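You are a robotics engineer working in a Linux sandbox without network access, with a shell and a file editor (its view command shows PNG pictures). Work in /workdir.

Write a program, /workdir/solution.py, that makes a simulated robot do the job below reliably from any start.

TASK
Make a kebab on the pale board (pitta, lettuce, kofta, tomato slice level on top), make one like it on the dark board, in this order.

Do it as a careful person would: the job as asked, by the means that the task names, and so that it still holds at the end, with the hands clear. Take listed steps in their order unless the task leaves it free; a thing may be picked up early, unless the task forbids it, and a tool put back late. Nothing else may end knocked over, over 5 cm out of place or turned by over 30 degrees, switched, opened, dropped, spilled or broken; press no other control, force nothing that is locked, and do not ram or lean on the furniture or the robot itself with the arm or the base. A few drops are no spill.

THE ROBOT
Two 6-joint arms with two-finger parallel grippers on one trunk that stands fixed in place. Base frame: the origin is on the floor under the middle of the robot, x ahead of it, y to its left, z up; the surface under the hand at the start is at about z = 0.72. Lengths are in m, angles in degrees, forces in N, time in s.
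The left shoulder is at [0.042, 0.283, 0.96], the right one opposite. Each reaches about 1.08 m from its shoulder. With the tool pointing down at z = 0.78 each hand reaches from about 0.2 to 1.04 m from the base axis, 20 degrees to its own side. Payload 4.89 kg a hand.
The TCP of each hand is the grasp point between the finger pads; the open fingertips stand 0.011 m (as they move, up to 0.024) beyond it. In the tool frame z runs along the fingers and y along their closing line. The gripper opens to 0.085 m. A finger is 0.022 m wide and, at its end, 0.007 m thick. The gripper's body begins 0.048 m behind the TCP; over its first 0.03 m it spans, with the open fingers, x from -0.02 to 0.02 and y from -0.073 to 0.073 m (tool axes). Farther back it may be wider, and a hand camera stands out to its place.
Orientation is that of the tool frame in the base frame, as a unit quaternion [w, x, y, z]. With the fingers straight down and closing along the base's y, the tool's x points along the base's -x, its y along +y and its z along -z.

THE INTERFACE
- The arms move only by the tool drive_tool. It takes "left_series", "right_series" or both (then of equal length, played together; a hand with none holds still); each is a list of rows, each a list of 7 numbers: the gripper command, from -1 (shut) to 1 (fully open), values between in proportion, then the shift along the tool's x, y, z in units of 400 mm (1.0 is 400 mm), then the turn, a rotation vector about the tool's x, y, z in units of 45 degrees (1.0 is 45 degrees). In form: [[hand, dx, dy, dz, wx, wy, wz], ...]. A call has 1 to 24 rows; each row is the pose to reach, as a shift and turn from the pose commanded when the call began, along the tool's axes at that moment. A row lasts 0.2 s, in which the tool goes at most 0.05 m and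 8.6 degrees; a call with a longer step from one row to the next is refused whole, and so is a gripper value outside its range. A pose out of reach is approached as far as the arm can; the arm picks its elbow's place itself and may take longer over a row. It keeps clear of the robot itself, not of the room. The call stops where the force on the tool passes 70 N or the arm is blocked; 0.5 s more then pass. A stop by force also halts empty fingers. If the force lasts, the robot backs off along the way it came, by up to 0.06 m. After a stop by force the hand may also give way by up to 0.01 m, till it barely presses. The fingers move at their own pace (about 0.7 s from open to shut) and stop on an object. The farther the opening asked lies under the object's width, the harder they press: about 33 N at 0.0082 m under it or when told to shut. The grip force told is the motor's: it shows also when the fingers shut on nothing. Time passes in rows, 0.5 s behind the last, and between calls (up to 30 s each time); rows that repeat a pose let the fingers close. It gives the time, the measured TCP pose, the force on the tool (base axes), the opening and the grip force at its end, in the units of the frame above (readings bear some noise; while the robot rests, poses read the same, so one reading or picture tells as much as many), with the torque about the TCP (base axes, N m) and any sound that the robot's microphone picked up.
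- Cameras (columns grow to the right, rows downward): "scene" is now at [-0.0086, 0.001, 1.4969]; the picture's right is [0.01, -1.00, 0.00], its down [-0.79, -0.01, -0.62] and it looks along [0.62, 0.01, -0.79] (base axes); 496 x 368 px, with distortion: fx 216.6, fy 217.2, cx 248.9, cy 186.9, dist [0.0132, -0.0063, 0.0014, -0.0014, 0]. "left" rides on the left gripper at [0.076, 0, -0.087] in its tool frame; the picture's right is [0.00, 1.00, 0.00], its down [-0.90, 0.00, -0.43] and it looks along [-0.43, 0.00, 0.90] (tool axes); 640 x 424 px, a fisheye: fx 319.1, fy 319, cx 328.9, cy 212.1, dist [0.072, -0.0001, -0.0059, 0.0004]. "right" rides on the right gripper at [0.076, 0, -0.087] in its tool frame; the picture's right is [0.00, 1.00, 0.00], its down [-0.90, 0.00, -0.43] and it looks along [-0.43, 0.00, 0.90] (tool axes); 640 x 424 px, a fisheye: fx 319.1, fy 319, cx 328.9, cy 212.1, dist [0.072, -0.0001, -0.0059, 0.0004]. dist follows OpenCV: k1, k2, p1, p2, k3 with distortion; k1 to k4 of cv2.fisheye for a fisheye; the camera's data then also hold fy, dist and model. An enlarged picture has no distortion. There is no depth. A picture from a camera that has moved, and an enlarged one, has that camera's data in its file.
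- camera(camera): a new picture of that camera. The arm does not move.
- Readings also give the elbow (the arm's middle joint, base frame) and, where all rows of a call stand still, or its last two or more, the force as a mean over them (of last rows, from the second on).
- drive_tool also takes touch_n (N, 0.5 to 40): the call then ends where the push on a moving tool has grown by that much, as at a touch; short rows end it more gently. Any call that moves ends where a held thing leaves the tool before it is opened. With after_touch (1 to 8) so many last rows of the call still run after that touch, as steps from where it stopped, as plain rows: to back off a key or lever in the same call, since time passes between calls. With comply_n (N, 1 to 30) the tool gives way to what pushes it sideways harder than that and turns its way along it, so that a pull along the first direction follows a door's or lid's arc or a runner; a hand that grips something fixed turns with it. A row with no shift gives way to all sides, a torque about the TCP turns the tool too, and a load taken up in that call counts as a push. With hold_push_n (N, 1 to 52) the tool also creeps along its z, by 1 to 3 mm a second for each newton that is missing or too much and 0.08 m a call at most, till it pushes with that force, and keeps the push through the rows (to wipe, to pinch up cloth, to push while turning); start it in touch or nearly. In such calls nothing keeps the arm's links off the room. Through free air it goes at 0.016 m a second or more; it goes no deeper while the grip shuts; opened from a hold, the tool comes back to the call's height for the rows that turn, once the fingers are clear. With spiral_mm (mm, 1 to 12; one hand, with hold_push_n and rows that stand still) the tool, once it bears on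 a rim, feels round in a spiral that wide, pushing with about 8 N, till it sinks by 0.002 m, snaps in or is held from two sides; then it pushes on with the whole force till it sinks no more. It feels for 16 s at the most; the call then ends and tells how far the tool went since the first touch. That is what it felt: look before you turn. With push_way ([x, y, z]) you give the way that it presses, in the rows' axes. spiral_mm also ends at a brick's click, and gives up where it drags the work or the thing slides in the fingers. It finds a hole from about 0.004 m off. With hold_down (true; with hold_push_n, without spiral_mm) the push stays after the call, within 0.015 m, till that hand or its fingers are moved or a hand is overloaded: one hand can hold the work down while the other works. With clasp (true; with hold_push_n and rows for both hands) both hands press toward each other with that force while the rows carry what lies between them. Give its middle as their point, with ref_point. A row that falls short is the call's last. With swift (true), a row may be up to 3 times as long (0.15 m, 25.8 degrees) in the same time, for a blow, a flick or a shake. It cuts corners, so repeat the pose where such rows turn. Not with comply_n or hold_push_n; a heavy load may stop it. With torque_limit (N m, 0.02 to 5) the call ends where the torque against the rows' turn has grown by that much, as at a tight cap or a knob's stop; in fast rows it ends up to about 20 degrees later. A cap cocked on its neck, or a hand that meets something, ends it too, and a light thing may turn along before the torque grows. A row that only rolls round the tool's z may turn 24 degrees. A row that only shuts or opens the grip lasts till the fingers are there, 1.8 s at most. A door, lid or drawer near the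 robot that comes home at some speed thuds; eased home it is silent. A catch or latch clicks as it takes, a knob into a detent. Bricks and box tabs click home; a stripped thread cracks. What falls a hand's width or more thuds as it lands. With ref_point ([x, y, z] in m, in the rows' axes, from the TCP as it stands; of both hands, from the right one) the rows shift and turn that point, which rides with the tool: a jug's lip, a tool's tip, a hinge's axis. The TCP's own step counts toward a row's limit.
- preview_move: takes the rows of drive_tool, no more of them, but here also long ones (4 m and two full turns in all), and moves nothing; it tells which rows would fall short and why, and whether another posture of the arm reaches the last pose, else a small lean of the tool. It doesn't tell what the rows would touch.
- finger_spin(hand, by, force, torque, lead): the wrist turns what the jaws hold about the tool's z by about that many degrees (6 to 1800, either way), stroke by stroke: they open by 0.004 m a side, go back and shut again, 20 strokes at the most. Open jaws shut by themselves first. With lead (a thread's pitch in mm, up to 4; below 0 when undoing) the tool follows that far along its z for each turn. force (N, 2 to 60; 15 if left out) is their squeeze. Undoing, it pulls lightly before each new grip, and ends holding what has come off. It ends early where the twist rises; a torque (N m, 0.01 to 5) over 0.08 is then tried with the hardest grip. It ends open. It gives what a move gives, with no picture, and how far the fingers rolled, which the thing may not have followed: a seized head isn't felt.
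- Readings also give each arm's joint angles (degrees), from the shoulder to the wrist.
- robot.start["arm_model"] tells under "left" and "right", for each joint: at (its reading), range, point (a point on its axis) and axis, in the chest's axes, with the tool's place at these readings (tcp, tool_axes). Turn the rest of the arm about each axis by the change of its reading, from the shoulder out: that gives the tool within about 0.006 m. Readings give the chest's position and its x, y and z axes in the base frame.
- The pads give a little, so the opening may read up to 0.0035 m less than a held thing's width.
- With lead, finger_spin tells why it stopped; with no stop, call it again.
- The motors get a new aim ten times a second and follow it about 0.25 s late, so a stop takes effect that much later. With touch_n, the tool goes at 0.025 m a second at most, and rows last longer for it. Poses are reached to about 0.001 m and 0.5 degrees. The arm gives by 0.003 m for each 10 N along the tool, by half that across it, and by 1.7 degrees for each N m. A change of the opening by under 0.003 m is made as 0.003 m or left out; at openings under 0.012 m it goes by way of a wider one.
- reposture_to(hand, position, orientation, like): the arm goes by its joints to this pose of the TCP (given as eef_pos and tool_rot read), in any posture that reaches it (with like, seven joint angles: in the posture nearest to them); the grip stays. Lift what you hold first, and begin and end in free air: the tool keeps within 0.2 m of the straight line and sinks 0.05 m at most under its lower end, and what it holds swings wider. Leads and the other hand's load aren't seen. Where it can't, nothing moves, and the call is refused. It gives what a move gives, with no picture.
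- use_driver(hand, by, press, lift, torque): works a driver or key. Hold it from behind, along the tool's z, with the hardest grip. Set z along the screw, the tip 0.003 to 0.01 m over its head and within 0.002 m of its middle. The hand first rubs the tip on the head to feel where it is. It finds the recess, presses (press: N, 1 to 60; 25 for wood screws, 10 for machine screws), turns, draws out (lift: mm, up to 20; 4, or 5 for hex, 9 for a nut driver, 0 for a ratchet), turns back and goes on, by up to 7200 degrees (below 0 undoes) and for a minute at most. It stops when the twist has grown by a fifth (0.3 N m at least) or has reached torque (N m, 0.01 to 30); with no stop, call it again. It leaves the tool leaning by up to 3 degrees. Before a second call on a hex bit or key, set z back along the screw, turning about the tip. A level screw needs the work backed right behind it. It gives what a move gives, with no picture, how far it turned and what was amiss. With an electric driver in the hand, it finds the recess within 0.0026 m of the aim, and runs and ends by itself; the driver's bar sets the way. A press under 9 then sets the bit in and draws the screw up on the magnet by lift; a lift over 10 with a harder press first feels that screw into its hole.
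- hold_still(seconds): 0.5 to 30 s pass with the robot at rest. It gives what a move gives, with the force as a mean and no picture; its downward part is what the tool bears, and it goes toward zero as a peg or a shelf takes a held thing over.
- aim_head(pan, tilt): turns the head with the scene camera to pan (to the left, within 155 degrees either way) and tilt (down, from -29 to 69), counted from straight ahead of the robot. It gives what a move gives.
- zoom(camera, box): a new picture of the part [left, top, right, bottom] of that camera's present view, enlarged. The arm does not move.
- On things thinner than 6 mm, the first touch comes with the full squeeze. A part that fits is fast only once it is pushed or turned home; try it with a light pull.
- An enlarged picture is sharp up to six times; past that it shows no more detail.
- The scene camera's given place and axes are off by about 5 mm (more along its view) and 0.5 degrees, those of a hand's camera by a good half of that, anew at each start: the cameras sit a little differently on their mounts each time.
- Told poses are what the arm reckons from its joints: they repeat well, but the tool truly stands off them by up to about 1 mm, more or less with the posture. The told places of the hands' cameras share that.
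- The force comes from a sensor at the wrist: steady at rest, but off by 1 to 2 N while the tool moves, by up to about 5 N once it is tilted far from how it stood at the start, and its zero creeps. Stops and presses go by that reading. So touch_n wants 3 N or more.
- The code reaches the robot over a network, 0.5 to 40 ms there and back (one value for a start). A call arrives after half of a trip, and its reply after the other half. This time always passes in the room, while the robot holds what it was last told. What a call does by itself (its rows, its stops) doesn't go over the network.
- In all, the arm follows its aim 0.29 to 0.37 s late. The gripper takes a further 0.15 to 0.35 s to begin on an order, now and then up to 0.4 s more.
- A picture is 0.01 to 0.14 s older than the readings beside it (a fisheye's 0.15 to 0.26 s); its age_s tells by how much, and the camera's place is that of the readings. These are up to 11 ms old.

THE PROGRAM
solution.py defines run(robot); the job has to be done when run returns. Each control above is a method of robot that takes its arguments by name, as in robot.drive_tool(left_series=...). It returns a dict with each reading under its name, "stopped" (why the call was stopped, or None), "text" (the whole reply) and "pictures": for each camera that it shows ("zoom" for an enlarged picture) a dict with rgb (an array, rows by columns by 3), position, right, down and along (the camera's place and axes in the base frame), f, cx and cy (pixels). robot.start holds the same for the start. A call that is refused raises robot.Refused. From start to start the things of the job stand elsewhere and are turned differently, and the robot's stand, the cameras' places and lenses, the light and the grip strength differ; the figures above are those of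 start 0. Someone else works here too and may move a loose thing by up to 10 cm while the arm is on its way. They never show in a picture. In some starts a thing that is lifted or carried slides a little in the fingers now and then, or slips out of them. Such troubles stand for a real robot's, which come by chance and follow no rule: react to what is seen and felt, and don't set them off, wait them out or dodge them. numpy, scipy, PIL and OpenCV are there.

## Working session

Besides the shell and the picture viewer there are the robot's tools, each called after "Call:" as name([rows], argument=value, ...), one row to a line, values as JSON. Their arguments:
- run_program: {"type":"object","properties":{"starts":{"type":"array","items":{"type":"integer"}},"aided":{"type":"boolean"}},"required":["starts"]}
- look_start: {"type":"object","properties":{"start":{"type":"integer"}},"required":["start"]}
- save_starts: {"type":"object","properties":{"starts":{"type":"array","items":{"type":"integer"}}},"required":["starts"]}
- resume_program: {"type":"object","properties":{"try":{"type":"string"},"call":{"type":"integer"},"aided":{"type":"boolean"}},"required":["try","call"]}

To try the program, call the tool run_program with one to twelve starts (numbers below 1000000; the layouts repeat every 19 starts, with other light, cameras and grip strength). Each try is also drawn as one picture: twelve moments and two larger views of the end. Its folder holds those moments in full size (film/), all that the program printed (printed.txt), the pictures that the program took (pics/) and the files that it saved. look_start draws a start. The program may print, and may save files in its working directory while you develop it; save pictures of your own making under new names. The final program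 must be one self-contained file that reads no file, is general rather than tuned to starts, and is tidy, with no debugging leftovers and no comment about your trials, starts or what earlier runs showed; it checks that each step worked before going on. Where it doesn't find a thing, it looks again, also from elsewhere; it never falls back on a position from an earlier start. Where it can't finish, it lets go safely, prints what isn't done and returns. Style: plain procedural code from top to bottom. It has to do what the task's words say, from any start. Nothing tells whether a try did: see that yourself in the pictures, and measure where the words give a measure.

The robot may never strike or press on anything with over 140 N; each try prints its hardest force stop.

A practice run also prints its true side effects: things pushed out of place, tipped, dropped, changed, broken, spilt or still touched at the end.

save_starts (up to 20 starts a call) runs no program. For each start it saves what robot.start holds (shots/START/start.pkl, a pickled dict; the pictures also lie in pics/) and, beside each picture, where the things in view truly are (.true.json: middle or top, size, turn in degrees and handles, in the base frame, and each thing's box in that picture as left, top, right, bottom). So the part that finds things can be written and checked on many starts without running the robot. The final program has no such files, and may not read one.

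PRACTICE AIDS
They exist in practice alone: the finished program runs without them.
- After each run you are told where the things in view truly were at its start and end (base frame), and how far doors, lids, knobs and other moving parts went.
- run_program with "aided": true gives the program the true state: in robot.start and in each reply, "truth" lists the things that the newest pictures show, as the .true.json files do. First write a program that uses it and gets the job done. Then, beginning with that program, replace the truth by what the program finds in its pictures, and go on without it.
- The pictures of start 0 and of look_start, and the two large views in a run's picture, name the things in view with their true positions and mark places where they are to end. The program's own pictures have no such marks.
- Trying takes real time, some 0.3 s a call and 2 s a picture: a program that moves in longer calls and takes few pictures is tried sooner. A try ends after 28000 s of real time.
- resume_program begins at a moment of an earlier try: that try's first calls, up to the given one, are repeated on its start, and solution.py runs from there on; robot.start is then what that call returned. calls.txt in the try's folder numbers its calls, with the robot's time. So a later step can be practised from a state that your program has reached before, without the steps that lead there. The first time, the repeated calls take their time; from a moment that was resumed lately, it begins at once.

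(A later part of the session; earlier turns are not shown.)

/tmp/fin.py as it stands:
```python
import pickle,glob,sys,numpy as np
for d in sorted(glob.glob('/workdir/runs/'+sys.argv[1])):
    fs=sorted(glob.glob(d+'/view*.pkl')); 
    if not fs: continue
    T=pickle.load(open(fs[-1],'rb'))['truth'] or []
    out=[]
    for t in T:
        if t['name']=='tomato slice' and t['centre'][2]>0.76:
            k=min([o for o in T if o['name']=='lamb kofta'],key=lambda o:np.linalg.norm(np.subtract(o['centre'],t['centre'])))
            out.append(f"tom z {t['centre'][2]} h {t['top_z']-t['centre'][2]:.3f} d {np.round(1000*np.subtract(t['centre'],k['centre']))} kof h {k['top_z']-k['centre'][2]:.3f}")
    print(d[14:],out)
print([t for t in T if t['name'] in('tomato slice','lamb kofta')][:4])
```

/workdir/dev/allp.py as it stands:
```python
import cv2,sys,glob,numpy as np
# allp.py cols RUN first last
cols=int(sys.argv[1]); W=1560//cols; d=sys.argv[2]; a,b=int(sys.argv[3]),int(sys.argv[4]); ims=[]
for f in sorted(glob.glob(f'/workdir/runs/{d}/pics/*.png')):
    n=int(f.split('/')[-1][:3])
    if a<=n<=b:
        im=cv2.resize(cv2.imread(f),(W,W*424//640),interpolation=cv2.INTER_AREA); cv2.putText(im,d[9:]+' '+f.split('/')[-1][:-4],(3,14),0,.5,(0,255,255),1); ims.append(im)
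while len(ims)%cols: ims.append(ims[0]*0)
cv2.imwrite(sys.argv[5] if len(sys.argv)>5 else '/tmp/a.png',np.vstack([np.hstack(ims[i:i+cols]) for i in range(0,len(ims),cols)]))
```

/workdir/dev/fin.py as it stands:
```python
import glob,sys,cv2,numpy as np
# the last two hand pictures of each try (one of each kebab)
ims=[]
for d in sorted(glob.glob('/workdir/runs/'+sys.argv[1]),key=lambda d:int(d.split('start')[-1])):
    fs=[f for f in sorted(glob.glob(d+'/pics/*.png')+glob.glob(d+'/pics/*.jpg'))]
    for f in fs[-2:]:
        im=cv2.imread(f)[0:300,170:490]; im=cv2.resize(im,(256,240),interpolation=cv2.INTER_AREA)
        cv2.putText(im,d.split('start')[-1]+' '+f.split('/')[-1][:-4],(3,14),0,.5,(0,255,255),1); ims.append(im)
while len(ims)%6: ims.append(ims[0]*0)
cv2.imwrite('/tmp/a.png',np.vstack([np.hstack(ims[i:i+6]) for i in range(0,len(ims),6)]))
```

```bash
cd /workdir/dev; cp final_v13.py ../solution.py; cut -c1-200 ../runs/125_start180/log.txt | head -110; python allp.py 5 125_start180 0 400
```

```text
      TRUTH t=294.1 warm pitta [0.388, -0.014, 0.741] yaw None tilt None top 0.746
      TRUTH t=294.1 warm pitta [0.563, -0.2, 0.741] yaw None tilt None top 0.745 corners [[0.591, -0.119, 0.74], [0.523, -0.128, 0.741], [0.536, -0.283, 0.74], [0.589, -0.285, 0.742]]
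      TRUTH t=294.1 cos lettuce leaf [0.563, -0.205, 0.751] yaw -89.0 tilt 2 top None
      TRUTH t=294.1 cos lettuce leaf [0.392, -0.017, 0.75] yaw -78.0 tilt 2 top None
      TRUTH t=294.1 lamb kofta [0.486, -0.206, 0.739] yaw None tilt None top 0.76
      TRUTH t=294.1 lamb kofta [0.392, -0.021, 0.756] yaw None tilt None top 0.766 corners [[0.388, 0.045, 0.751], [0.369, 0.035, 0.754], [0.384, -0.08, 0.754], [0.419, -0.072, 0.753]]
      TRUTH t=294.1 tomato slice [0.75, -0.041, 0.729] yaw None tilt None top 0.733
      TRUTH t=294.1 tomato slice [0.39, -0.016, 0.769] yaw None tilt None top 0.774 corners [[0.396, 0.006, 0.768], [0.369, -0.009, 0.769], [0.384, -0.037, 0.77], [0.411, -0.022, 0.77]]
      TRUTH t=294.1 pale board [0.387, -0.018, 0.729] yaw 98.0 tilt 0 top None
      TRUTH t=294.1 dark board [0.566, -0.202, 0.729] yaw -86.0 tilt 0 top None
      TRUTH t=294.1 white fillings tray [0.537, -0.501, 0.726] yaw -73.0 tilt 0 top None
      TRUTH t=294.1 white tomato dish [0.747, -0.078, 0.724] yaw -94.0 tilt 0 top None
      TRUTH t=294.1 slatted trivet [0.446, 0.24, 0.734] yaw -85.0 tilt 0 top None
 choose_hand: right
  #1 t=295.6 r rows 4 p [0.5344, -0.2416, 0.8346] F [0.0, 0.6, -0.4] w 0.0851 gf 0.1   
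  #2 t=None camera {'camera': 'right'}
 spot: None
  #3 t=297.5 r rows 4 p [0.5335, -0.2416, 0.9744] F [-0.7, 0.4, -1.0] w 0.0851 gf 0.0   
  #4 t=None camera {'camera': 'right'}
 spot: None
 inspect: None
  #5 t=300.9 r rows 12 p [0.4499, -0.5606, 1.0111] F [-0.3, 0.2, -0.8] w 0.0851 gf 0.1   
  #6 t=None camera {'camera': 'scene'}
  #7 t=None zoom {'camera': 'scene', 'box': [41, 119, 405, 300]}
 spot: None
  #8 t=303.1 l rows 6 p [0.4205, 0.2996, 0.9808] F [0.0, -0.1, -0.1] w 0.0851 gf 0.2   
      TRUTH t=303.1 slatted trivet [0.7, 0.196, 0.734] yaw -74.0 tilt 0 top None
  #9 t=None camera {'camera': 'left'}
 spot: None
  #10 t=305.5 l rows 7 p [0.7204, 0.3002, 0.9806] F [-0.5, -0.4, -0.2] w 0.0851 gf 0.0   
  #11 t=None camera {'camera': 'left'}
 spot: None
  #12 t=308.7 l rows 7 p [0.721, 0.0014, 0.9812] F [-0.1, -0.2, -0.3] w 0.0851 gf 0.1   
  #13 t=None camera {'camera': 'left'}
 spot: None
  #14 t=311.9 l rows 7 p [0.4208, 0.0002, 0.9807] F [0.1, 0.0, -0.2] w 0.0851 gf 0.1   
  #15 t=None camera {'camera': 'left'}
 spot: kofta [ 0.492 -0.206] yaw 97 z 0.7240 fit 0.39 | err [ 6. -0.] true z 0.739 yaw None
 search: kofta [ 0.492 -0.206] yaw 97 z 0.7240 fit 0.39 | err [ 6. -0.] true z 0.739 yaw None
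  #16 t=315.5 l rows 13 p [0.4502, 0.5597, 1.0112] F [-0.3, -0.4, 0.1] w 0.0851 gf 0.1   
 choose_hand: right
  #17 t=318.6 r rows 12 p [0.496, -0.2356, 0.8346] F [-0.4, -0.3, 0.1] w 0.0851 gf 0.2   
  #18 t=None camera {'camera': 'right'}
 spot: None
 inspect: kofta [ 0.486 -0.206] yaw 96 z 0.7240 fit 0.52 | err [ 0. -0.] true z 0.739 yaw None
 lies_right: False
  #19 t=322.0 r rows 12 p [0.4502, -0.5603, 1.011] F [-0.3, 1.0, -0.6] w 0.0851 gf 0.0   
  #20 t=None camera {'camera': 'scene'}
  #21 t=None zoom {'camera': 'scene', 'box': [41, 119, 405, 300]}
 free_way: [-0.1034 -0.0376]
  #22 t=325.8 r rows 14 p [0.4863, -0.2061, 0.7986] F [0.5, 0.4, 0.1] w 0.0152 gf 0.2   
  #23 t=328.8 r rows 20 p [0.4869, -0.206, 0.7689] F [-1.2, 0.5, 0.8] w 0.0152 gf 0.1 {'touch_n': 3} STOP stopped in row 12 (right hand): the force on the tool changed by as much as was asked; the com
      TRUTH t=328.8 lamb kofta [0.479, -0.207, 0.735] yaw None tilt None top 0.754 corners [[0.492, -0.152, 0.738], [0.464, -0.142, 0.731], [0.468, -0.262, 0.736], [0.501, -0.263, 0.745]]
  #24 t=333.9 r rows 22 p [0.3907, -0.2415, 0.768] F [0.1, 0.6, -0.6] w 0.0152 gf 0.1 {'touch_n': 8}  
      TRUTH t=333.9 lamb kofta [0.385, -0.239, 0.733] yaw None tilt None top 0.748 corners [[0.389, -0.172, 0.727], [0.381, -0.173, 0.73], [0.371, -0.294, 0.735], [0.403, -0.298, 0.742]]
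  #25 t=335.4 r rows 4 p [0.377, -0.2463, 0.7679] F [0.5, 0.5, -0.3] w 0.0152 gf 0.0 {'touch_n': 8}  
      TRUTH t=335.4 lamb kofta [0.372, -0.244, 0.733] yaw None tilt None top 0.747 corners [[0.376, -0.176, 0.727], [0.368, -0.178, 0.73], [0.357, -0.298, 0.735], [0.39, -0.303, 0.741]]
  #26 t=336.3 r rows 1 p [0.376, -0.2463, 0.8079] F [-0.5, 0.3, -0.7] w 0.0152 gf 0.1   
      TRUTH t=336.3 lamb kofta [0.376, -0.244, 0.729] yaw None tilt None top 0.739 corners [[0.396, -0.193, 0.733], [0.361, -0.185, 0.727], [0.355, -0.291, 0.733], [0.394, -0.303, 0.734]]
 drag: None
 choose_hand: right
  #27 t=338.0 r rows 2 p [0.3852, -0.2739, 0.8348] F [-0.8, 0.8, 0.0] w 0.0851 gf 0.1   
  #28 t=None camera {'camera': 'right'}
 spot: kofta [ 0.3736 -0.2456] yaw 90 z 0.7240 fit 0.49 | err [-2.4 -1.6] true z 0.729 yaw None
 inspect: kofta [ 0.3736 -0.2456] yaw 90 z 0.7240 fit 0.49 | err [-2.4 -1.6] true z 0.729 yaw None
 lies_right: False
 choose_grip: {'cost': -0.16, 'along': 0, 'turn': 0, 'width': 0.042, 'across': 0.0, 'opening': 0.058}
  #29 t=339.6 r rows 3 p [0.3737, -0.2459, 0.7834] F [-0.4, 0.3, 0.3] w 0.0584 gf 0.1   
  #30 t=None camera {'camera': 'right'}
 spot: kofta [ 0.3716 -0.2446] yaw 89 z 0.7240 fit 0.44 | err [-4.4 -0.6] true z 0.729 yaw None
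  #31 t=340.6 r rows 1 p [0.3707, -0.2449, 0.7647] F [-0.4, 0.5, 0.0] w 0.0584 gf 0.0   
  #32 t=343.6 r rows 11 p [0.3714, -0.2444, 0.7386] F [0.3, 0.5, 1.4] w 0.0584 gf 0.1 {'touch_n': 3} STOP stopped in row 11 (right hand): the force on the tool changed by as much as was asked; the com
  #33 t=344.5 r rows 1 p [0.3713, -0.2444, 0.7471] F [-0.5, 0.2, -0.5] w 0.0584 gf 0.1   
  #34 t=345.9 r rows 1 p [0.3714, -0.2444, 0.7476] F [-0.1, 0.4, 0.7] w 0.0317 gf 5.4   
 squeeze: True
 pick_filling: kofta [ 0.3716 -0.2446] yaw 89 z 0.7194 fit 0.44 | err [-1.4 -0.6] true z 0.729 yaw None
  #35 t=347.6 r rows 5 p [0.4398, -0.2372, 0.8433] F [-0.4, 0.5, -1.4] w 0.0312 gf 4.3   
      TRUTH t=347.6 lamb kofta [0.441, -0.236, 0.82] yaw None tilt None top 0.835 corners [[0.459, -0.183, 0.82], [0.424, -0.178, 0.814], [0.423, -0.287, 0.82], [0.463, -0.296, 0.817]]
  #36 t=None camera {'camera': 'right'}
 follow_stack: True lettuce [ 0.563 -0.203] yaw -88 z 0.7450 fit 1.00 | err [0. 2.] true z 0.751 yaw -88.0
 approach_stack: True
 slid: None
  #37 t=349.4 r rows 4 p [0.563, -0.2022, 0.8001] F [-0.3, 0.7, -1.1] w 0.0312 gf 4.3   
      TRUTH t=349.4 lamb kofta [0.565, -0.201, 0.776] yaw None tilt None top 0.792 corners [[0.583, -0.148, 0.776], [0.547, -0.143, 0.77], [0.546, -0.252, 0.776], [0.586, -0.261, 0.772]]
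  #38 t=351.3 r rows 6 p [0.5631, -0.2023, 0.7783] F [-0.2, 0.0, -0.4] w 0.0312 gf 4.7 {'touch_n': 3}  
      TRUTH t=351.3 lamb kofta [0.565, -0.202, 0.758] yaw None tilt None top 0.77 corners [[0.583, -0.148, 0.759], [0.547, -0.142, 0.756], [0.546, -0.252, 0.761], [0.586, -0.262, 0.763]]
  #39 t=352.6 r rows 1 p [0.5632, -0.2022, 0.7783] F [0.1, 0.1, 0.0] w 0.0531 gf 0.1   
  #40 t=353.9 r rows 3 p [0.5631, -0.2029, 0.808] F [-0.3, 0.4, -0.8] w 0.0531 gf 0.0   
 choose_hand: right
  #41 t=355.9 r rows 3 p [0.5641, -0.2328, 0.8602] F [-0.7, 0.7, -1.0] w 0.0851 gf 0.0   
  #42 t=None camera {'camera': 'right'}
 spot: kofta [ 0.562 -0.202] yaw 93 z 0.7495 fit 0.46 | err [-3. -1.] true z 0.755 yaw None
 inspect: kofta [ 0.562 -0.202] yaw 93 z 0.7495 fit 0.46 | err [-3. -1.] true z 0.755 yaw None
 lies_right: True
 add_layer: True
 choose_hand: right
  #43 t=359.5 r rows 12 p [0.7788, -0.0401, 0.8351] F [-0.6, 0.0, -0.5] w 0.0851 gf 0.1   
  #44 t=None camera {'camera': 'right'}
 spot: tomato [ 0.751 -0.044] yaw 0 z 0.7240 fit 0.95 | err [ 1. -3.] true z 0.729 yaw None
 inspect: tomato [ 0.751 -0.044] yaw 0 z 0.7240 fit 0.95 | err [ 1. -3.] true z 0.729 yaw None
 lies_right: False
 choose_grip: {'cost': -0.16, 'along': 0, 'turn': 0, 'width': 0.045, 'across': 0.0, 'opening': 0.061}
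  #45 t=360.9 r rows 3 p [0.7503, -0.0436, 0.783] F [-0.4, 0.5, 0.1] w 0.0611 gf 0.0   
  #46 t=None camera {'camera': 'right'}
 spot: tomato [ 0.749 -0.044] yaw 0 z 0.7240 fit 0.93 | err [-1. -3.] true z 0.729 yaw None
  #47 t=362.0 r rows 1 p [0.7482, -0.0431, 0.7653] F [-0.2, 0.2, -0.3] w 0.0611 gf 0.0   
  #48 t=364.8 r rows 11 p [0.7483, -0.0431, 0.7413] F [-0.1, 0.6, 0.5] w 0.0611 gf 0.3 {'touch_n': 3} STOP stopped in row 11 (right hand): the force on the tool changed by as much as was asked; the co
  #49 t=365.7 r rows 1 p [0.749, -0.0444, 0.7461] F [-0.4, 0.7, -0.6] w 0.0611 gf 0.1   
  #50 t=367.2 r rows 1 p [0.7491, -0.0444, 0.7467] F [-0.4, 0.6, 0.2] w 0.0403 gf 3.9   
 squeeze: True
```

```bash
cd /workdir/dev; ./build.sh; mkdir -p v14 && cp p1_head.py p2_see.py p3_move.py p4_task.py v14/; cp ../solution.py final_v14.py; diff final_v13.py final_v14.py; awk 'length>120' ../solution.py | wc -l
```

```text
1213 /workdir/solution.py
20c20
< LEAST_FIT = 0.33
---
> LEAST_FIT, LEAST_TIPPED_FIT = 0.33, 0.42
42a43
>     "tipped kofta": (0.065, 0.013, 4, 0.018, 0.036),
300a302
>     weights["tipped kofta"] = weights["kofta"]
383a386,394
> def find_tipped_kofta(view, near):
>     """A kofta that stands on its side on the table, as it may against a board, and so looks narrow; or None."""
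>     seen = locate(view, "tipped kofta", TRAY_Z, near, 0.06)
>     if seen is None or seen["fit"] < LEAST_TIPPED_FIT:
>         return None
>     kofta = dict(seen, kind="kofta", view=view, tipped=True)
>     return kofta if strayed(kofta) else None
> 
> 
717a729,730
>         if not seen and height == near and kind == "kofta":
>             seen = find_tipped_kofta(view, thing["xy"])
1105a1119
>     Such a drag also lays a tipped one flat.
1106a1121,1122
>     if "tipped" in thing:
>         return drag_clear(cell, hand, thing)
0
```

Call:
run_program(starts=[186,187,188,189,190,191,192,193,194,195,196,197])

```text
start 186: the program ran to its end; ended at 391 s after 255 calls; force stops 0; side effects: none; picture: runs/126_start186/film.png
truly, at the start (base frame, m): warm pitta middle [0.62, 0.332, 0.751]; warm pitta middle [0.793, 0.301, 0.751]; cos lettuce leaf middle [0.666, -0.4, 0.732], turned -87.0 degrees; cos lettuce leaf middle [0.764, -0.395, 0.732], turned -87.0 degrees; lamb kofta middle [0.513, -0.412, 0.734]; lamb kofta middle [0.584, -0.411, 0.733]; tomato slice middle [0.831, -0.101, 0.729]; tomato slice middle [0.864, -0.169, 0.729]; pale board middle [0.56, 0.09, 0.729], turned 16.0 degrees; dark board middle [0.625, -0.13, 0.729], turned -92.0 degrees; white fillings tray middle [0.643, -0.403, 0.726], turned -87.0 degrees; white tomato dish middle [0.848, -0.135, 0.724], turned -64.0 degrees; slatted trivet middle [0.62, 0.331, 0.734], turned -80.0 degrees
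truly, at the end (base frame, m): warm pitta middle [0.568, 0.092, 0.741]; warm pitta middle [0.619, -0.128, 0.741]; cos lettuce leaf middle [0.62, -0.131, 0.75], turned -93.0 degrees; cos lettuce leaf middle [0.567, 0.094, 0.749], turned 17.0 degrees; lamb kofta middle [0.565, 0.097, 0.756]; lamb kofta middle [0.619, -0.132, 0.756]; tomato slice middle [0.565, 0.097, 0.769]; tomato slice middle [0.62, -0.128, 0.769]; pale board middle [0.56, 0.09, 0.729], turned 16.0 degrees; dark board middle [0.625, -0.13, 0.729], turned -92.0 degrees; white fillings tray middle [0.643, -0.403, 0.726], turned -87.0 degrees; slatted trivet middle [0.62, 0.331, 0.734], turned -80.0 degrees
Both kebabs are made.

start 187: the program ran to its end; ended at 337 s after 212 calls; force stops 0; side effects: none; picture: runs/126_start187/film.png
truly, at the start (base frame, m): warm pitta middle [0.59, 0.415, 0.751]; warm pitta middle [0.798, 0.289, 0.751]; cos lettuce leaf middle [0.652, -0.303, 0.732], turned -86.0 degrees; cos lettuce leaf middle [0.75, -0.296, 0.732], turned -86.0 degrees; lamb kofta middle [0.499, -0.317, 0.734]; lamb kofta middle [0.571, -0.315, 0.733]; tomato slice middle [0.813, 0.083, 0.729]; tomato slice middle [0.794, 0.01, 0.729]; pale board middle [0.587, 0.173, 0.729], turned 92.0 degrees; dark board middle [0.55, -0.064, 0.729], turned -86.0 degrees; slatted trivet middle [0.59, 0.414, 0.734], turned -67.0 degrees; slatted trivet middle [0.798, 0.29, 0.734], turned -70.0 degrees; white fillings tray middle [0.629, -0.306, 0.726], turned -86.0 degrees; white tomato dish middle [0.803, 0.047, 0.724], turned -104.0 degrees
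truly, at the end (base frame, m): warm pitta middle [0.585, 0.174, 0.741]; warm pitta middle [0.545, -0.053, 0.741]; cos lettuce leaf middle [0.583, 0.169, 0.75], turned -91.0 degrees; cos lettuce leaf middle [0.543, -0.058, 0.75], turned -89.0 degrees; lamb kofta middle [0.581, 0.166, 0.756]; lamb kofta middle [0.544, -0.064, 0.756]; tomato slice middle [0.579, 0.169, 0.77]; tomato slice middle [0.543, -0.059, 0.769]; pale board middle [0.587, 0.173, 0.729], turned 92.0 degrees; dark board middle [0.55, -0.064, 0.729], turned -86.0 degrees; slatted trivet middle [0.59, 0.414, 0.734], turned -67.0 degrees; white fillings tray middle [0.629, -0.306, 0.726], turned -86.0 degrees
Both kebabs are made.

start 188: the program ran to its end; ended at 330 s after 213 calls; force stops 0; side effects: none; picture: runs/126_start188/film.png
truly, at the start (base frame, m): warm pitta middle [0.568, 0.327, 0.751]; warm pitta middle [0.81, 0.268, 0.751]; cos lettuce leaf middle [0.717, -0.449, 0.732], turned -97.0 degrees; cos lettuce leaf middle [0.815, -0.461, 0.732], turned -97.0 degrees; lamb kofta middle [0.564, -0.433, 0.734]; lamb kofta middle [0.635, -0.444, 0.733]; tomato slice middle [0.831, -0.029, 0.729]; tomato slice middle [0.875, -0.092, 0.729]; pale board middle [0.599, 0.062, 0.729], turned 8.0 degrees; dark board middle [0.559, -0.156, 0.729], turned 84.0 degrees; white fillings tray middle [0.694, -0.447, 0.726], turned -97.0 degrees; slatted trivet middle [0.568, 0.326, 0.734], turned -103.0 degrees; slatted trivet middle [0.81, 0.268, 0.734], turned -124.0 degrees; white tomato dish middle [0.853, -0.061, 0.724], turned -55.0 degrees
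truly, at the end (base frame, m): warm pitta middle [0.597, 0.063, 0.741]; warm pitta middle [0.559, -0.158, 0.741]; cos lettuce leaf middle [0.554, -0.162, 0.75], turned -92.0 degrees; cos lettuce leaf middle [0.589, 0.06, 0.749], turned -176.0 degrees; lamb kofta middle [0.586, 0.061, 0.756]; lamb kofta middle [0.554, -0.166, 0.756]; tomato slice middle [0.586, 0.061, 0.769]; tomato slice middle [0.555, -0.165, 0.769]; pale board middle [0.599, 0.062, 0.729], turned 8.0 degrees; dark board middle [0.559, -0.156, 0.729], turned 84.0 degrees; slatted trivet middle [0.568, 0.326, 0.734], turned -103.0 degrees; white fillings tray middle [0.694, -0.447, 0.726], turned -97.0 degrees
Both kebabs are made.

start 189: the program ran to its end; ended at 331 s after 207 calls; force stops 0; side effects: none; picture: runs/126_start189/film.png
truly, at the start (base frame, m): warm pitta middle [0.475, 0.263, 0.751]; warm pitta middle [0.791, 0.201, 0.751]; cos lettuce leaf middle [0.576, -0.473, 0.732], turned -87.0 degrees; cos lettuce leaf middle [0.674, -0.468, 0.732], turned -87.0 degrees; lamb kofta middle [0.422, -0.483, 0.734]; lamb kofta middle [0.494, -0.482, 0.733]; tomato slice middle [0.749, 0.018, 0.729]; tomato slice middle [0.751, -0.058, 0.729]; pale board middle [0.534, 0.03, 0.729], turned -37.0 degrees; dark board middle [0.496, -0.221, 0.729], turned 29.0 degrees; white fillings tray middle [0.553, -0.475, 0.726], turned -87.0 degrees; white tomato dish middle [0.75, -0.02, 0.724], turned -89.0 degrees; slatted trivet middle [0.791, 0.201, 0.734], turned -93.0 degrees; slatted trivet middle [0.475, 0.263, 0.734], turned -97.0 degrees
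truly, at the end (base frame, m): warm pitta middle [0.53, 0.027, 0.741]; warm pitta middle [0.49, -0.223, 0.741]; cos lettuce leaf middle [0.485, -0.226, 0.75], turned 32.0 degrees; cos lettuce leaf middle [0.531, 0.022, 0.749], turned -37.0 degrees; lamb kofta middle [0.486, -0.224, 0.756]; lamb kofta middle [0.534, 0.019, 0.756]; tomato slice middle [0.488, -0.225, 0.769]; tomato slice middle [0.53, 0.023, 0.769]; pale board middle [0.534, 0.03, 0.729], turned -37.0 degrees; dark board middle [0.496, -0.221, 0.729], turned 29.0 degrees; white fillings tray middle [0.553, -0.475, 0.726], turned -87.0 degrees; slatted trivet middle [0.475, 0.263, 0.734], turned -97.0 degrees
Both kebabs are made.

start 190: the program ran to its end; ended at 346 s after 222 calls; force stops 0; side effects: none; picture: runs/126_start190/film.png
truly, at the start (base frame, m): warm pitta middle [0.524, 0.403, 0.751]; warm pitta middle [0.839, 0.341, 0.751]; cos lettuce leaf middle [0.555, -0.323, 0.732], turned -89.0 degrees; cos lettuce leaf middle [0.653, -0.321, 0.732], turned -89.0 degrees; lamb kofta middle [0.401, -0.33, 0.734]; lamb kofta middle [0.473, -0.331, 0.733]; tomato slice middle [0.738, -0.039, 0.729]; tomato slice middle [0.709, -0.109, 0.729]; pale board middle [0.622, 0.167, 0.729], turned -87.0 degrees; dark board middle [0.485, -0.055, 0.729], turned 168.0 degrees; white fillings tray middle [0.531, -0.325, 0.726], turned -89.0 degrees; slatted trivet middle [0.524, 0.403, 0.734], turned -83.0 degrees; slatted trivet middle [0.839, 0.341, 0.734], turned -71.0 degrees; white tomato dish middle [0.724, -0.074, 0.724], turned -112.0 degrees
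truly, at the end (base frame, m): warm pitta middle [0.621, 0.168, 0.741]; warm pitta middle [0.47, -0.051, 0.741]; cos lettuce leaf middle [0.62, 0.174, 0.75], turned -85.0 degrees; cos lettuce leaf middle [0.473, -0.056, 0.749], turned -17.0 degrees; lamb kofta middle [0.475, -0.057, 0.755]; lamb kofta middle [0.623, 0.17, 0.756]; tomato slice middle [0.474, -0.056, 0.769]; tomato slice middle [0.623, 0.169, 0.769]; pale board middle [0.622, 0.167, 0.729], turned -87.0 degrees; dark board middle [0.485, -0.055, 0.729], turned 168.0 degrees; slatted trivet middle [0.524, 0.403, 0.734], turned -83.0 degrees; white fillings tray middle [0.531, -0.325, 0.726], turned -89.0 degrees
Both kebabs are made.

start 191: the program ran to its end; ended at 368 s after 222 calls; force stops 0; side effects: none; picture: runs/126_start191/film.png
truly, at the start (base frame, m): warm pitta middle [0.484, 0.404, 0.751]; warm pitta middle [0.777, 0.371, 0.751]; cos lettuce leaf middle [0.535, -0.346, 0.732], turned -105.0 degrees; cos lettuce leaf middle [0.631, -0.371, 0.732], turned -105.0 degrees; lamb kofta middle [0.386, -0.31, 0.734]; lamb kofta middle [0.455, -0.33, 0.733]; tomato slice middle [0.723, 0.197, 0.729]; tomato slice middle [0.736, 0.122, 0.729]; pale board middle [0.435, 0.21, 0.729], turned -25.0 degrees; dark board middle [0.461, -0.011, 0.729], turned 178.0 degrees; slatted trivet middle [0.484, 0.403, 0.734], turned -55.0 degrees; white fillings tray middle [0.513, -0.341, 0.726], turned -105.0 degrees; white tomato dish middle [0.729, 0.159, 0.724], turned -80.0 degrees; slatted trivet middle [0.777, 0.372, 0.734], turned -80.0 degrees
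truly, at the end (base frame, m): warm pitta middle [0.432, 0.208, 0.742]; warm pitta middle [0.447, -0.012, 0.741]; cos lettuce leaf middle [0.458, -0.012, 0.749], turned -180.0 degrees; cos lettuce leaf middle [0.432, 0.215, 0.749], turned 156.0 degrees; lamb kofta middle [0.454, -0.012, 0.755]; lamb kofta middle [0.433, 0.213, 0.755]; tomato slice middle [0.452, -0.016, 0.769]; tomato slice middle [0.427, 0.214, 0.769]; pale board middle [0.435, 0.21, 0.729], turned -25.0 degrees; dark board middle [0.461, -0.011, 0.729], turned 178.0 degrees; slatted trivet middle [0.484, 0.403, 0.734], turned -55.0 degrees; white fillings tray middle [0.513, -0.341, 0.726], turned -105.0 degrees
Both kebabs are made.

start 192: the program ran to its end; ended at 342 s after 220 calls; force stops 0; side effects: none; picture: runs/126_start192/film.png
truly, at the start (base frame, m): warm pitta middle [0.536, 0.471, 0.751]; warm pitta middle [0.807, 0.341, 0.751]; cos lettuce leaf middle [0.621, -0.28, 0.732], turned -89.0 degrees; cos lettuce leaf middle [0.72, -0.278, 0.732], turned -89.0 degrees; lamb kofta middle [0.468, -0.286, 0.734]; lamb kofta middle [0.539, -0.287, 0.733]; tomato slice middle [0.878, 0.063, 0.729]; tomato slice middle [0.841, -0.003, 0.729]; pale board middle [0.487, 0.238, 0.729], turned 93.0 degrees; dark board middle [0.678, -0.035, 0.729], turned -88.0 degrees; white fillings tray middle [0.598, -0.282, 0.726], turned -89.0 degrees; slatted trivet middle [0.808, 0.341, 0.734], turned -123.0 degrees; slatted trivet middle [0.536, 0.47, 0.734], turned -70.0 degrees
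truly, at the end (base frame, m): warm pitta middle [0.482, 0.237, 0.741]; warm pitta middle [0.677, -0.032, 0.741]; cos lettuce leaf middle [0.481, 0.241, 0.75], turned -84.0 degrees; cos lettuce leaf middle [0.674, -0.03, 0.749], turned -91.0 degrees; lamb kofta middle [0.671, -0.031, 0.756]; lamb kofta middle [0.479, 0.241, 0.756]; tomato slice middle [0.67, -0.035, 0.769]; tomato slice middle [0.479, 0.245, 0.769]; pale board middle [0.487, 0.238, 0.729], turned 93.0 degrees; dark board middle [0.678, -0.035, 0.729], turned -88.0 degrees; slatted trivet middle [0.536, 0.47, 0.734], turned -70.0 degrees; white fillings tray middle [0.598, -0.282, 0.726], turned -89.0 degrees
Both kebabs are made.

start 193: the program ran to its end; ended at 513 s after 321 calls; force stops 0; side effects: none; picture: runs/126_start193/film.png
truly, at the start (base frame, m): warm pitta middle [0.55, 0.214, 0.745]; warm pitta middle [0.746, 0.192, 0.751]; cos lettuce leaf middle [0.63, -0.489, 0.732], turned -78.0 degrees; cos lettuce leaf middle [0.727, -0.468, 0.732], turned -78.0 degrees; lamb kofta middle [0.481, -0.524, 0.734]; lamb kofta middle [0.551, -0.511, 0.733]; tomato slice middle [0.771, -0.183, 0.729]; tomato slice middle [0.746, -0.255, 0.729]; pale board middle [0.498, 0.034, 0.729], turned -98.0 degrees; dark board middle [0.536, -0.249, 0.729], turned 5.0 degrees; white fillings tray middle [0.608, -0.495, 0.726], turned -78.0 degrees; slatted trivet middle [0.585, 0.25, 0.734], turned -90.0 degrees; slatted trivet middle [0.746, 0.193, 0.734], turned -120.0 degrees; white tomato dish middle [0.759, -0.219, 0.724], turned -109.0 degrees
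truly, at the end (base frame, m): warm pitta middle [0.536, -0.255, 0.741]; warm pitta middle [0.5, 0.039, 0.741]; cos lettuce leaf middle [0.538, -0.25, 0.75], turned 7.0 degrees; cos lettuce leaf middle [0.495, 0.029, 0.749], turned -99.0 degrees; lamb kofta middle [0.541, -0.251, 0.756]; lamb kofta middle [0.494, 0.027, 0.755]; tomato slice middle [0.539, -0.251, 0.77]; tomato slice middle [0.494, 0.035, 0.768]; pale board middle [0.498, 0.034, 0.729], turned -98.0 degrees; dark board middle [0.536, -0.249, 0.729], turned 5.0 degrees; white fillings tray middle [0.608, -0.495, 0.726], turned -78.0 degrees; slatted trivet middle [0.591, 0.253, 0.734], turned -86.0 degrees
Both kebabs are made.

start 194: the program ran to its end; ended at 408 s after 371 calls; force stops 0; side effects: none; picture: runs/126_start194/film.png
truly, at the start (base frame, m): warm pitta middle [0.583, 0.417, 0.751]; warm pitta middle [0.894, 0.389, 0.751]; cos lettuce leaf middle [0.871, -0.24, 0.732], turned -106.0 degrees; cos lettuce leaf middle [0.965, -0.268, 0.732], turned -106.0 degrees; lamb kofta middle [0.722, -0.201, 0.734]; lamb kofta middle [0.79, -0.223, 0.733]; tomato slice middle [0.863, 0.1, 0.729]; tomato slice middle [0.863, 0.024, 0.729]; pale board middle [0.616, 0.194, 0.729], turned 171.0 degrees; dark board middle [0.478, -0.022, 0.729], turned 8.0 degrees; slatted trivet middle [0.582, 0.416, 0.734], turned -121.0 degrees; slatted trivet middle [0.894, 0.389, 0.734], turned -123.0 degrees; white fillings tray middle [0.848, -0.236, 0.726], turned -106.0 degrees
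truly, at the end (base frame, m): warm pitta middle [0.618, 0.192, 0.741]; warm pitta middle [0.484, -0.017, 0.741]; cos lettuce leaf middle [0.618, 0.193, 0.749], turned 175.0 degrees; cos lettuce leaf middle [0.471, -0.02, 0.749], turned -167.0 degrees; lamb kofta middle [0.615, 0.194, 0.755]; lamb kofta middle [0.47, -0.021, 0.756]; tomato slice middle [0.475, -0.02, 0.769]; tomato slice middle [0.614, 0.193, 0.769]; pale board middle [0.616, 0.194, 0.729], turned 171.0 degrees; dark board middle [0.478, -0.022, 0.729], turned 8.0 degrees; slatted trivet middle [0.582, 0.416, 0.734], turned -121.0 degrees
Both kebabs are made.

start 195: the program ran to its end; ended at 392 s after 240 calls; force stops 0; side effects: none; picture: runs/126_start195/film.png
truly, at the start (base frame, m): warm pitta middle [0.676, 0.364, 0.751]; warm pitta middle [0.861, 0.327, 0.751]; cos lettuce leaf middle [0.702, -0.382, 0.732], turned -89.0 degrees; cos lettuce leaf middle [0.801, -0.381, 0.732], turned -89.0 degrees; lamb kofta middle [0.549, -0.386, 0.734]; lamb kofta middle [0.62, -0.388, 0.733]; tomato slice middle [0.913, 0.127, 0.729]; tomato slice middle [0.872, 0.062, 0.729]; pale board middle [0.635, 0.163, 0.729], turned 2.0 degrees; dark board middle [0.605, -0.088, 0.729], turned -40.0 degrees; white fillings tray middle [0.679, -0.384, 0.726], turned -89.0 degrees; slatted trivet middle [0.676, 0.364, 0.734], turned -97.0 degrees; slatted trivet middle [0.861, 0.327, 0.734], turned -66.0 degrees
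truly, at the end (base frame, m): warm pitta middle [0.634, 0.161, 0.741]; warm pitta middle [0.596, -0.091, 0.741]; cos lettuce leaf middle [0.623, 0.159, 0.75], turned -1.0 degrees; cos lettuce leaf middle [0.598, -0.093, 0.749], turned -43.0 degrees; lamb kofta middle [0.627, 0.158, 0.756]; lamb kofta middle [0.6, -0.098, 0.755]; tomato slice middle [0.597, -0.094, 0.769]; tomato slice middle [0.626, 0.157, 0.769]; pale board middle [0.635, 0.163, 0.729], turned 2.0 degrees; dark board middle [0.605, -0.088, 0.729], turned -40.0 degrees; slatted trivet middle [0.676, 0.364, 0.734], turned -97.0 degrees; white fillings tray middle [0.679, -0.384, 0.726], turned -89.0 degrees
Both kebabs are made.

start 196: the program ran to its end; ended at 352 s after 216 calls; force stops 0; side effects: none; picture: runs/126_start196/film.png
truly, at the start (base frame, m): warm pitta middle [0.507, 0.411, 0.751]; warm pitta middle [0.786, 0.324, 0.751]; cos lettuce leaf middle [0.648, -0.342, 0.732], turned -102.0 degrees; cos lettuce leaf middle [0.745, -0.363, 0.732], turned -102.0 degrees; lamb kofta middle [0.498, -0.312, 0.734]; lamb kofta middle [0.567, -0.33, 0.733]; tomato slice middle [0.776, 0.097, 0.729]; tomato slice middle [0.768, 0.022, 0.729]; pale board middle [0.548, 0.179, 0.729], turned -107.0 degrees; dark board middle [0.589, -0.074, 0.729], turned -97.0 degrees; slatted trivet middle [0.786, 0.324, 0.734], turned -66.0 degrees; white fillings tray middle [0.625, -0.339, 0.726], turned -102.0 degrees; slatted trivet middle [0.507, 0.41, 0.734], turned -91.0 degrees; white tomato dish middle [0.772, 0.059, 0.724], turned -96.0 degrees
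truly, at the end (base frame, m): warm pitta middle [0.548, 0.182, 0.741]; warm pitta middle [0.593, -0.07, 0.741]; cos lettuce leaf middle [0.55, 0.183, 0.75], turned -104.0 degrees; cos lettuce leaf middle [0.594, -0.075, 0.75], turned -99.0 degrees; lamb kofta middle [0.592, -0.075, 0.756]; lamb kofta middle [0.548, 0.178, 0.756]; tomato slice middle [0.592, -0.074, 0.77]; tomato slice middle [0.549, 0.18, 0.769]; pale board middle [0.548, 0.179, 0.729], turned -107.0 degrees; dark board middle [0.589, -0.074, 0.729], turned -97.0 degrees; slatted trivet middle [0.507, 0.41, 0.734], turned -91.0 degrees; white fillings tray middle [0.625, -0.339, 0.726], turned -102.0 degrees
Both kebabs are made.

start 197: the program ran to its end; ended at 377 s after 230 calls; force stops 0; side effects: none; picture: runs/126_start197/film.png
truly, at the start (base frame, m): warm pitta middle [0.573, 0.475, 0.751]; warm pitta middle [0.762, 0.42, 0.751]; cos lettuce leaf middle [0.714, -0.296, 0.732], turned -92.0 degrees; cos lettuce leaf middle [0.813, -0.299, 0.732], turned -92.0 degrees; lamb kofta middle [0.56, -0.294, 0.734]; lamb kofta middle [0.632, -0.299, 0.733]; tomato slice middle [0.779, 0.096, 0.729]; tomato slice middle [0.792, 0.021, 0.729]; pale board middle [0.475, 0.214, 0.729], turned -125.0 degrees; dark board middle [0.517, -0.028, 0.729], turned 169.0 degrees; slatted trivet middle [0.762, 0.421, 0.734], turned -61.0 degrees; slatted trivet middle [0.573, 0.474, 0.734], turned -90.0 degrees; white fillings tray middle [0.691, -0.297, 0.726], turned -92.0 degrees
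truly, at the end (base frame, m): warm pitta middle [0.47, 0.211, 0.741]; warm pitta middle [0.51, -0.033, 0.741]; cos lettuce leaf middle [0.465, 0.209, 0.75], turned -125.0 degrees; cos lettuce leaf middle [0.519, -0.038, 0.749], turned 164.0 degrees; lamb kofta middle [0.464, 0.209, 0.756]; lamb kofta middle [0.521, -0.039, 0.755]; tomato slice middle [0.516, -0.037, 0.769]; tomato slice middle [0.463, 0.206, 0.769]; pale board middle [0.475, 0.214, 0.729], turned -125.0 degrees; dark board middle [0.517, -0.028, 0.729], turned 169.0 degrees; slatted trivet middle [0.573, 0.474, 0.734], turned -90.0 degrees; slatted trivet middle [0.76, 0.402, 0.734], turned -63.0 degrees
Both kebabs are made.
```

```bash
cd /workdir/dev; cmp ../solution.py final_v14.py && echo same; python fin.py '126_*'; for d in ../runs/126_*; do echo $d $(ls $d/pics/*.png | wc -l) $(wc -l < $d/calls.txt); cat $d/printed.txt | tail -5; done
```

```text
same
../runs/126_start186 59 255
Both kebabs are made.
../runs/126_start187 43 212
Both kebabs are made.
../runs/126_start188 43 213
Both kebabs are made.
../runs/126_start189 43 207
Both kebabs are made.
../runs/126_start190 46 222
Both kebabs are made.
../runs/126_start191 43 222
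Both kebabs are made.
../runs/126_start192 43 220
Both kebabs are made.
../runs/126_start193 58 321
Both kebabs are made.
../runs/126_start194 54 371
Both kebabs are made.
../runs/126_start195 51 240
Both kebabs are made.
../runs/126_start196 43 216
Both kebabs are made.
../runs/126_start197 45 230
Both kebabs are made.
```

View /tmp/a.png

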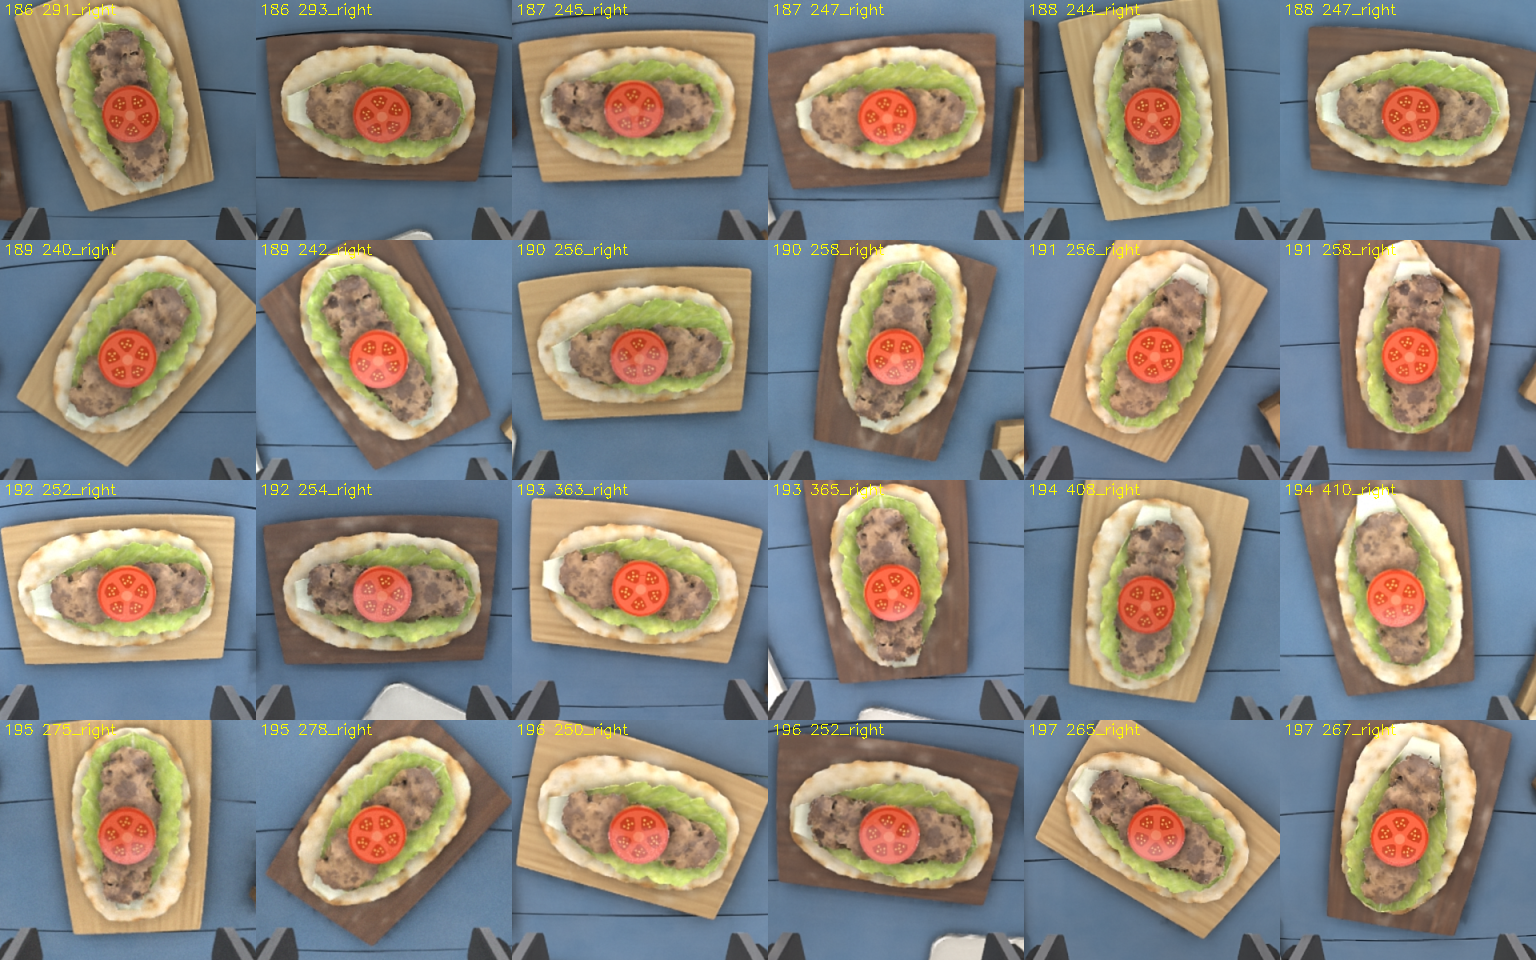

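```bash
cd /workdir/dev; python allp.py 8 126_start186 0 450 /tmp/b.png; python allp.py 8 126_start193 0 450 /tmp/c.png; python allp.py 8 126_start194 0 450 /tmp/d.png; python allp.py 8 126_start195 0 450 /tmp/e.png; python allp.py 8 126_start197 0 450 /tmp/f.png; python allp.py 8 126_start190 0 450 /tmp/g.png
```

```text
(no output)
```

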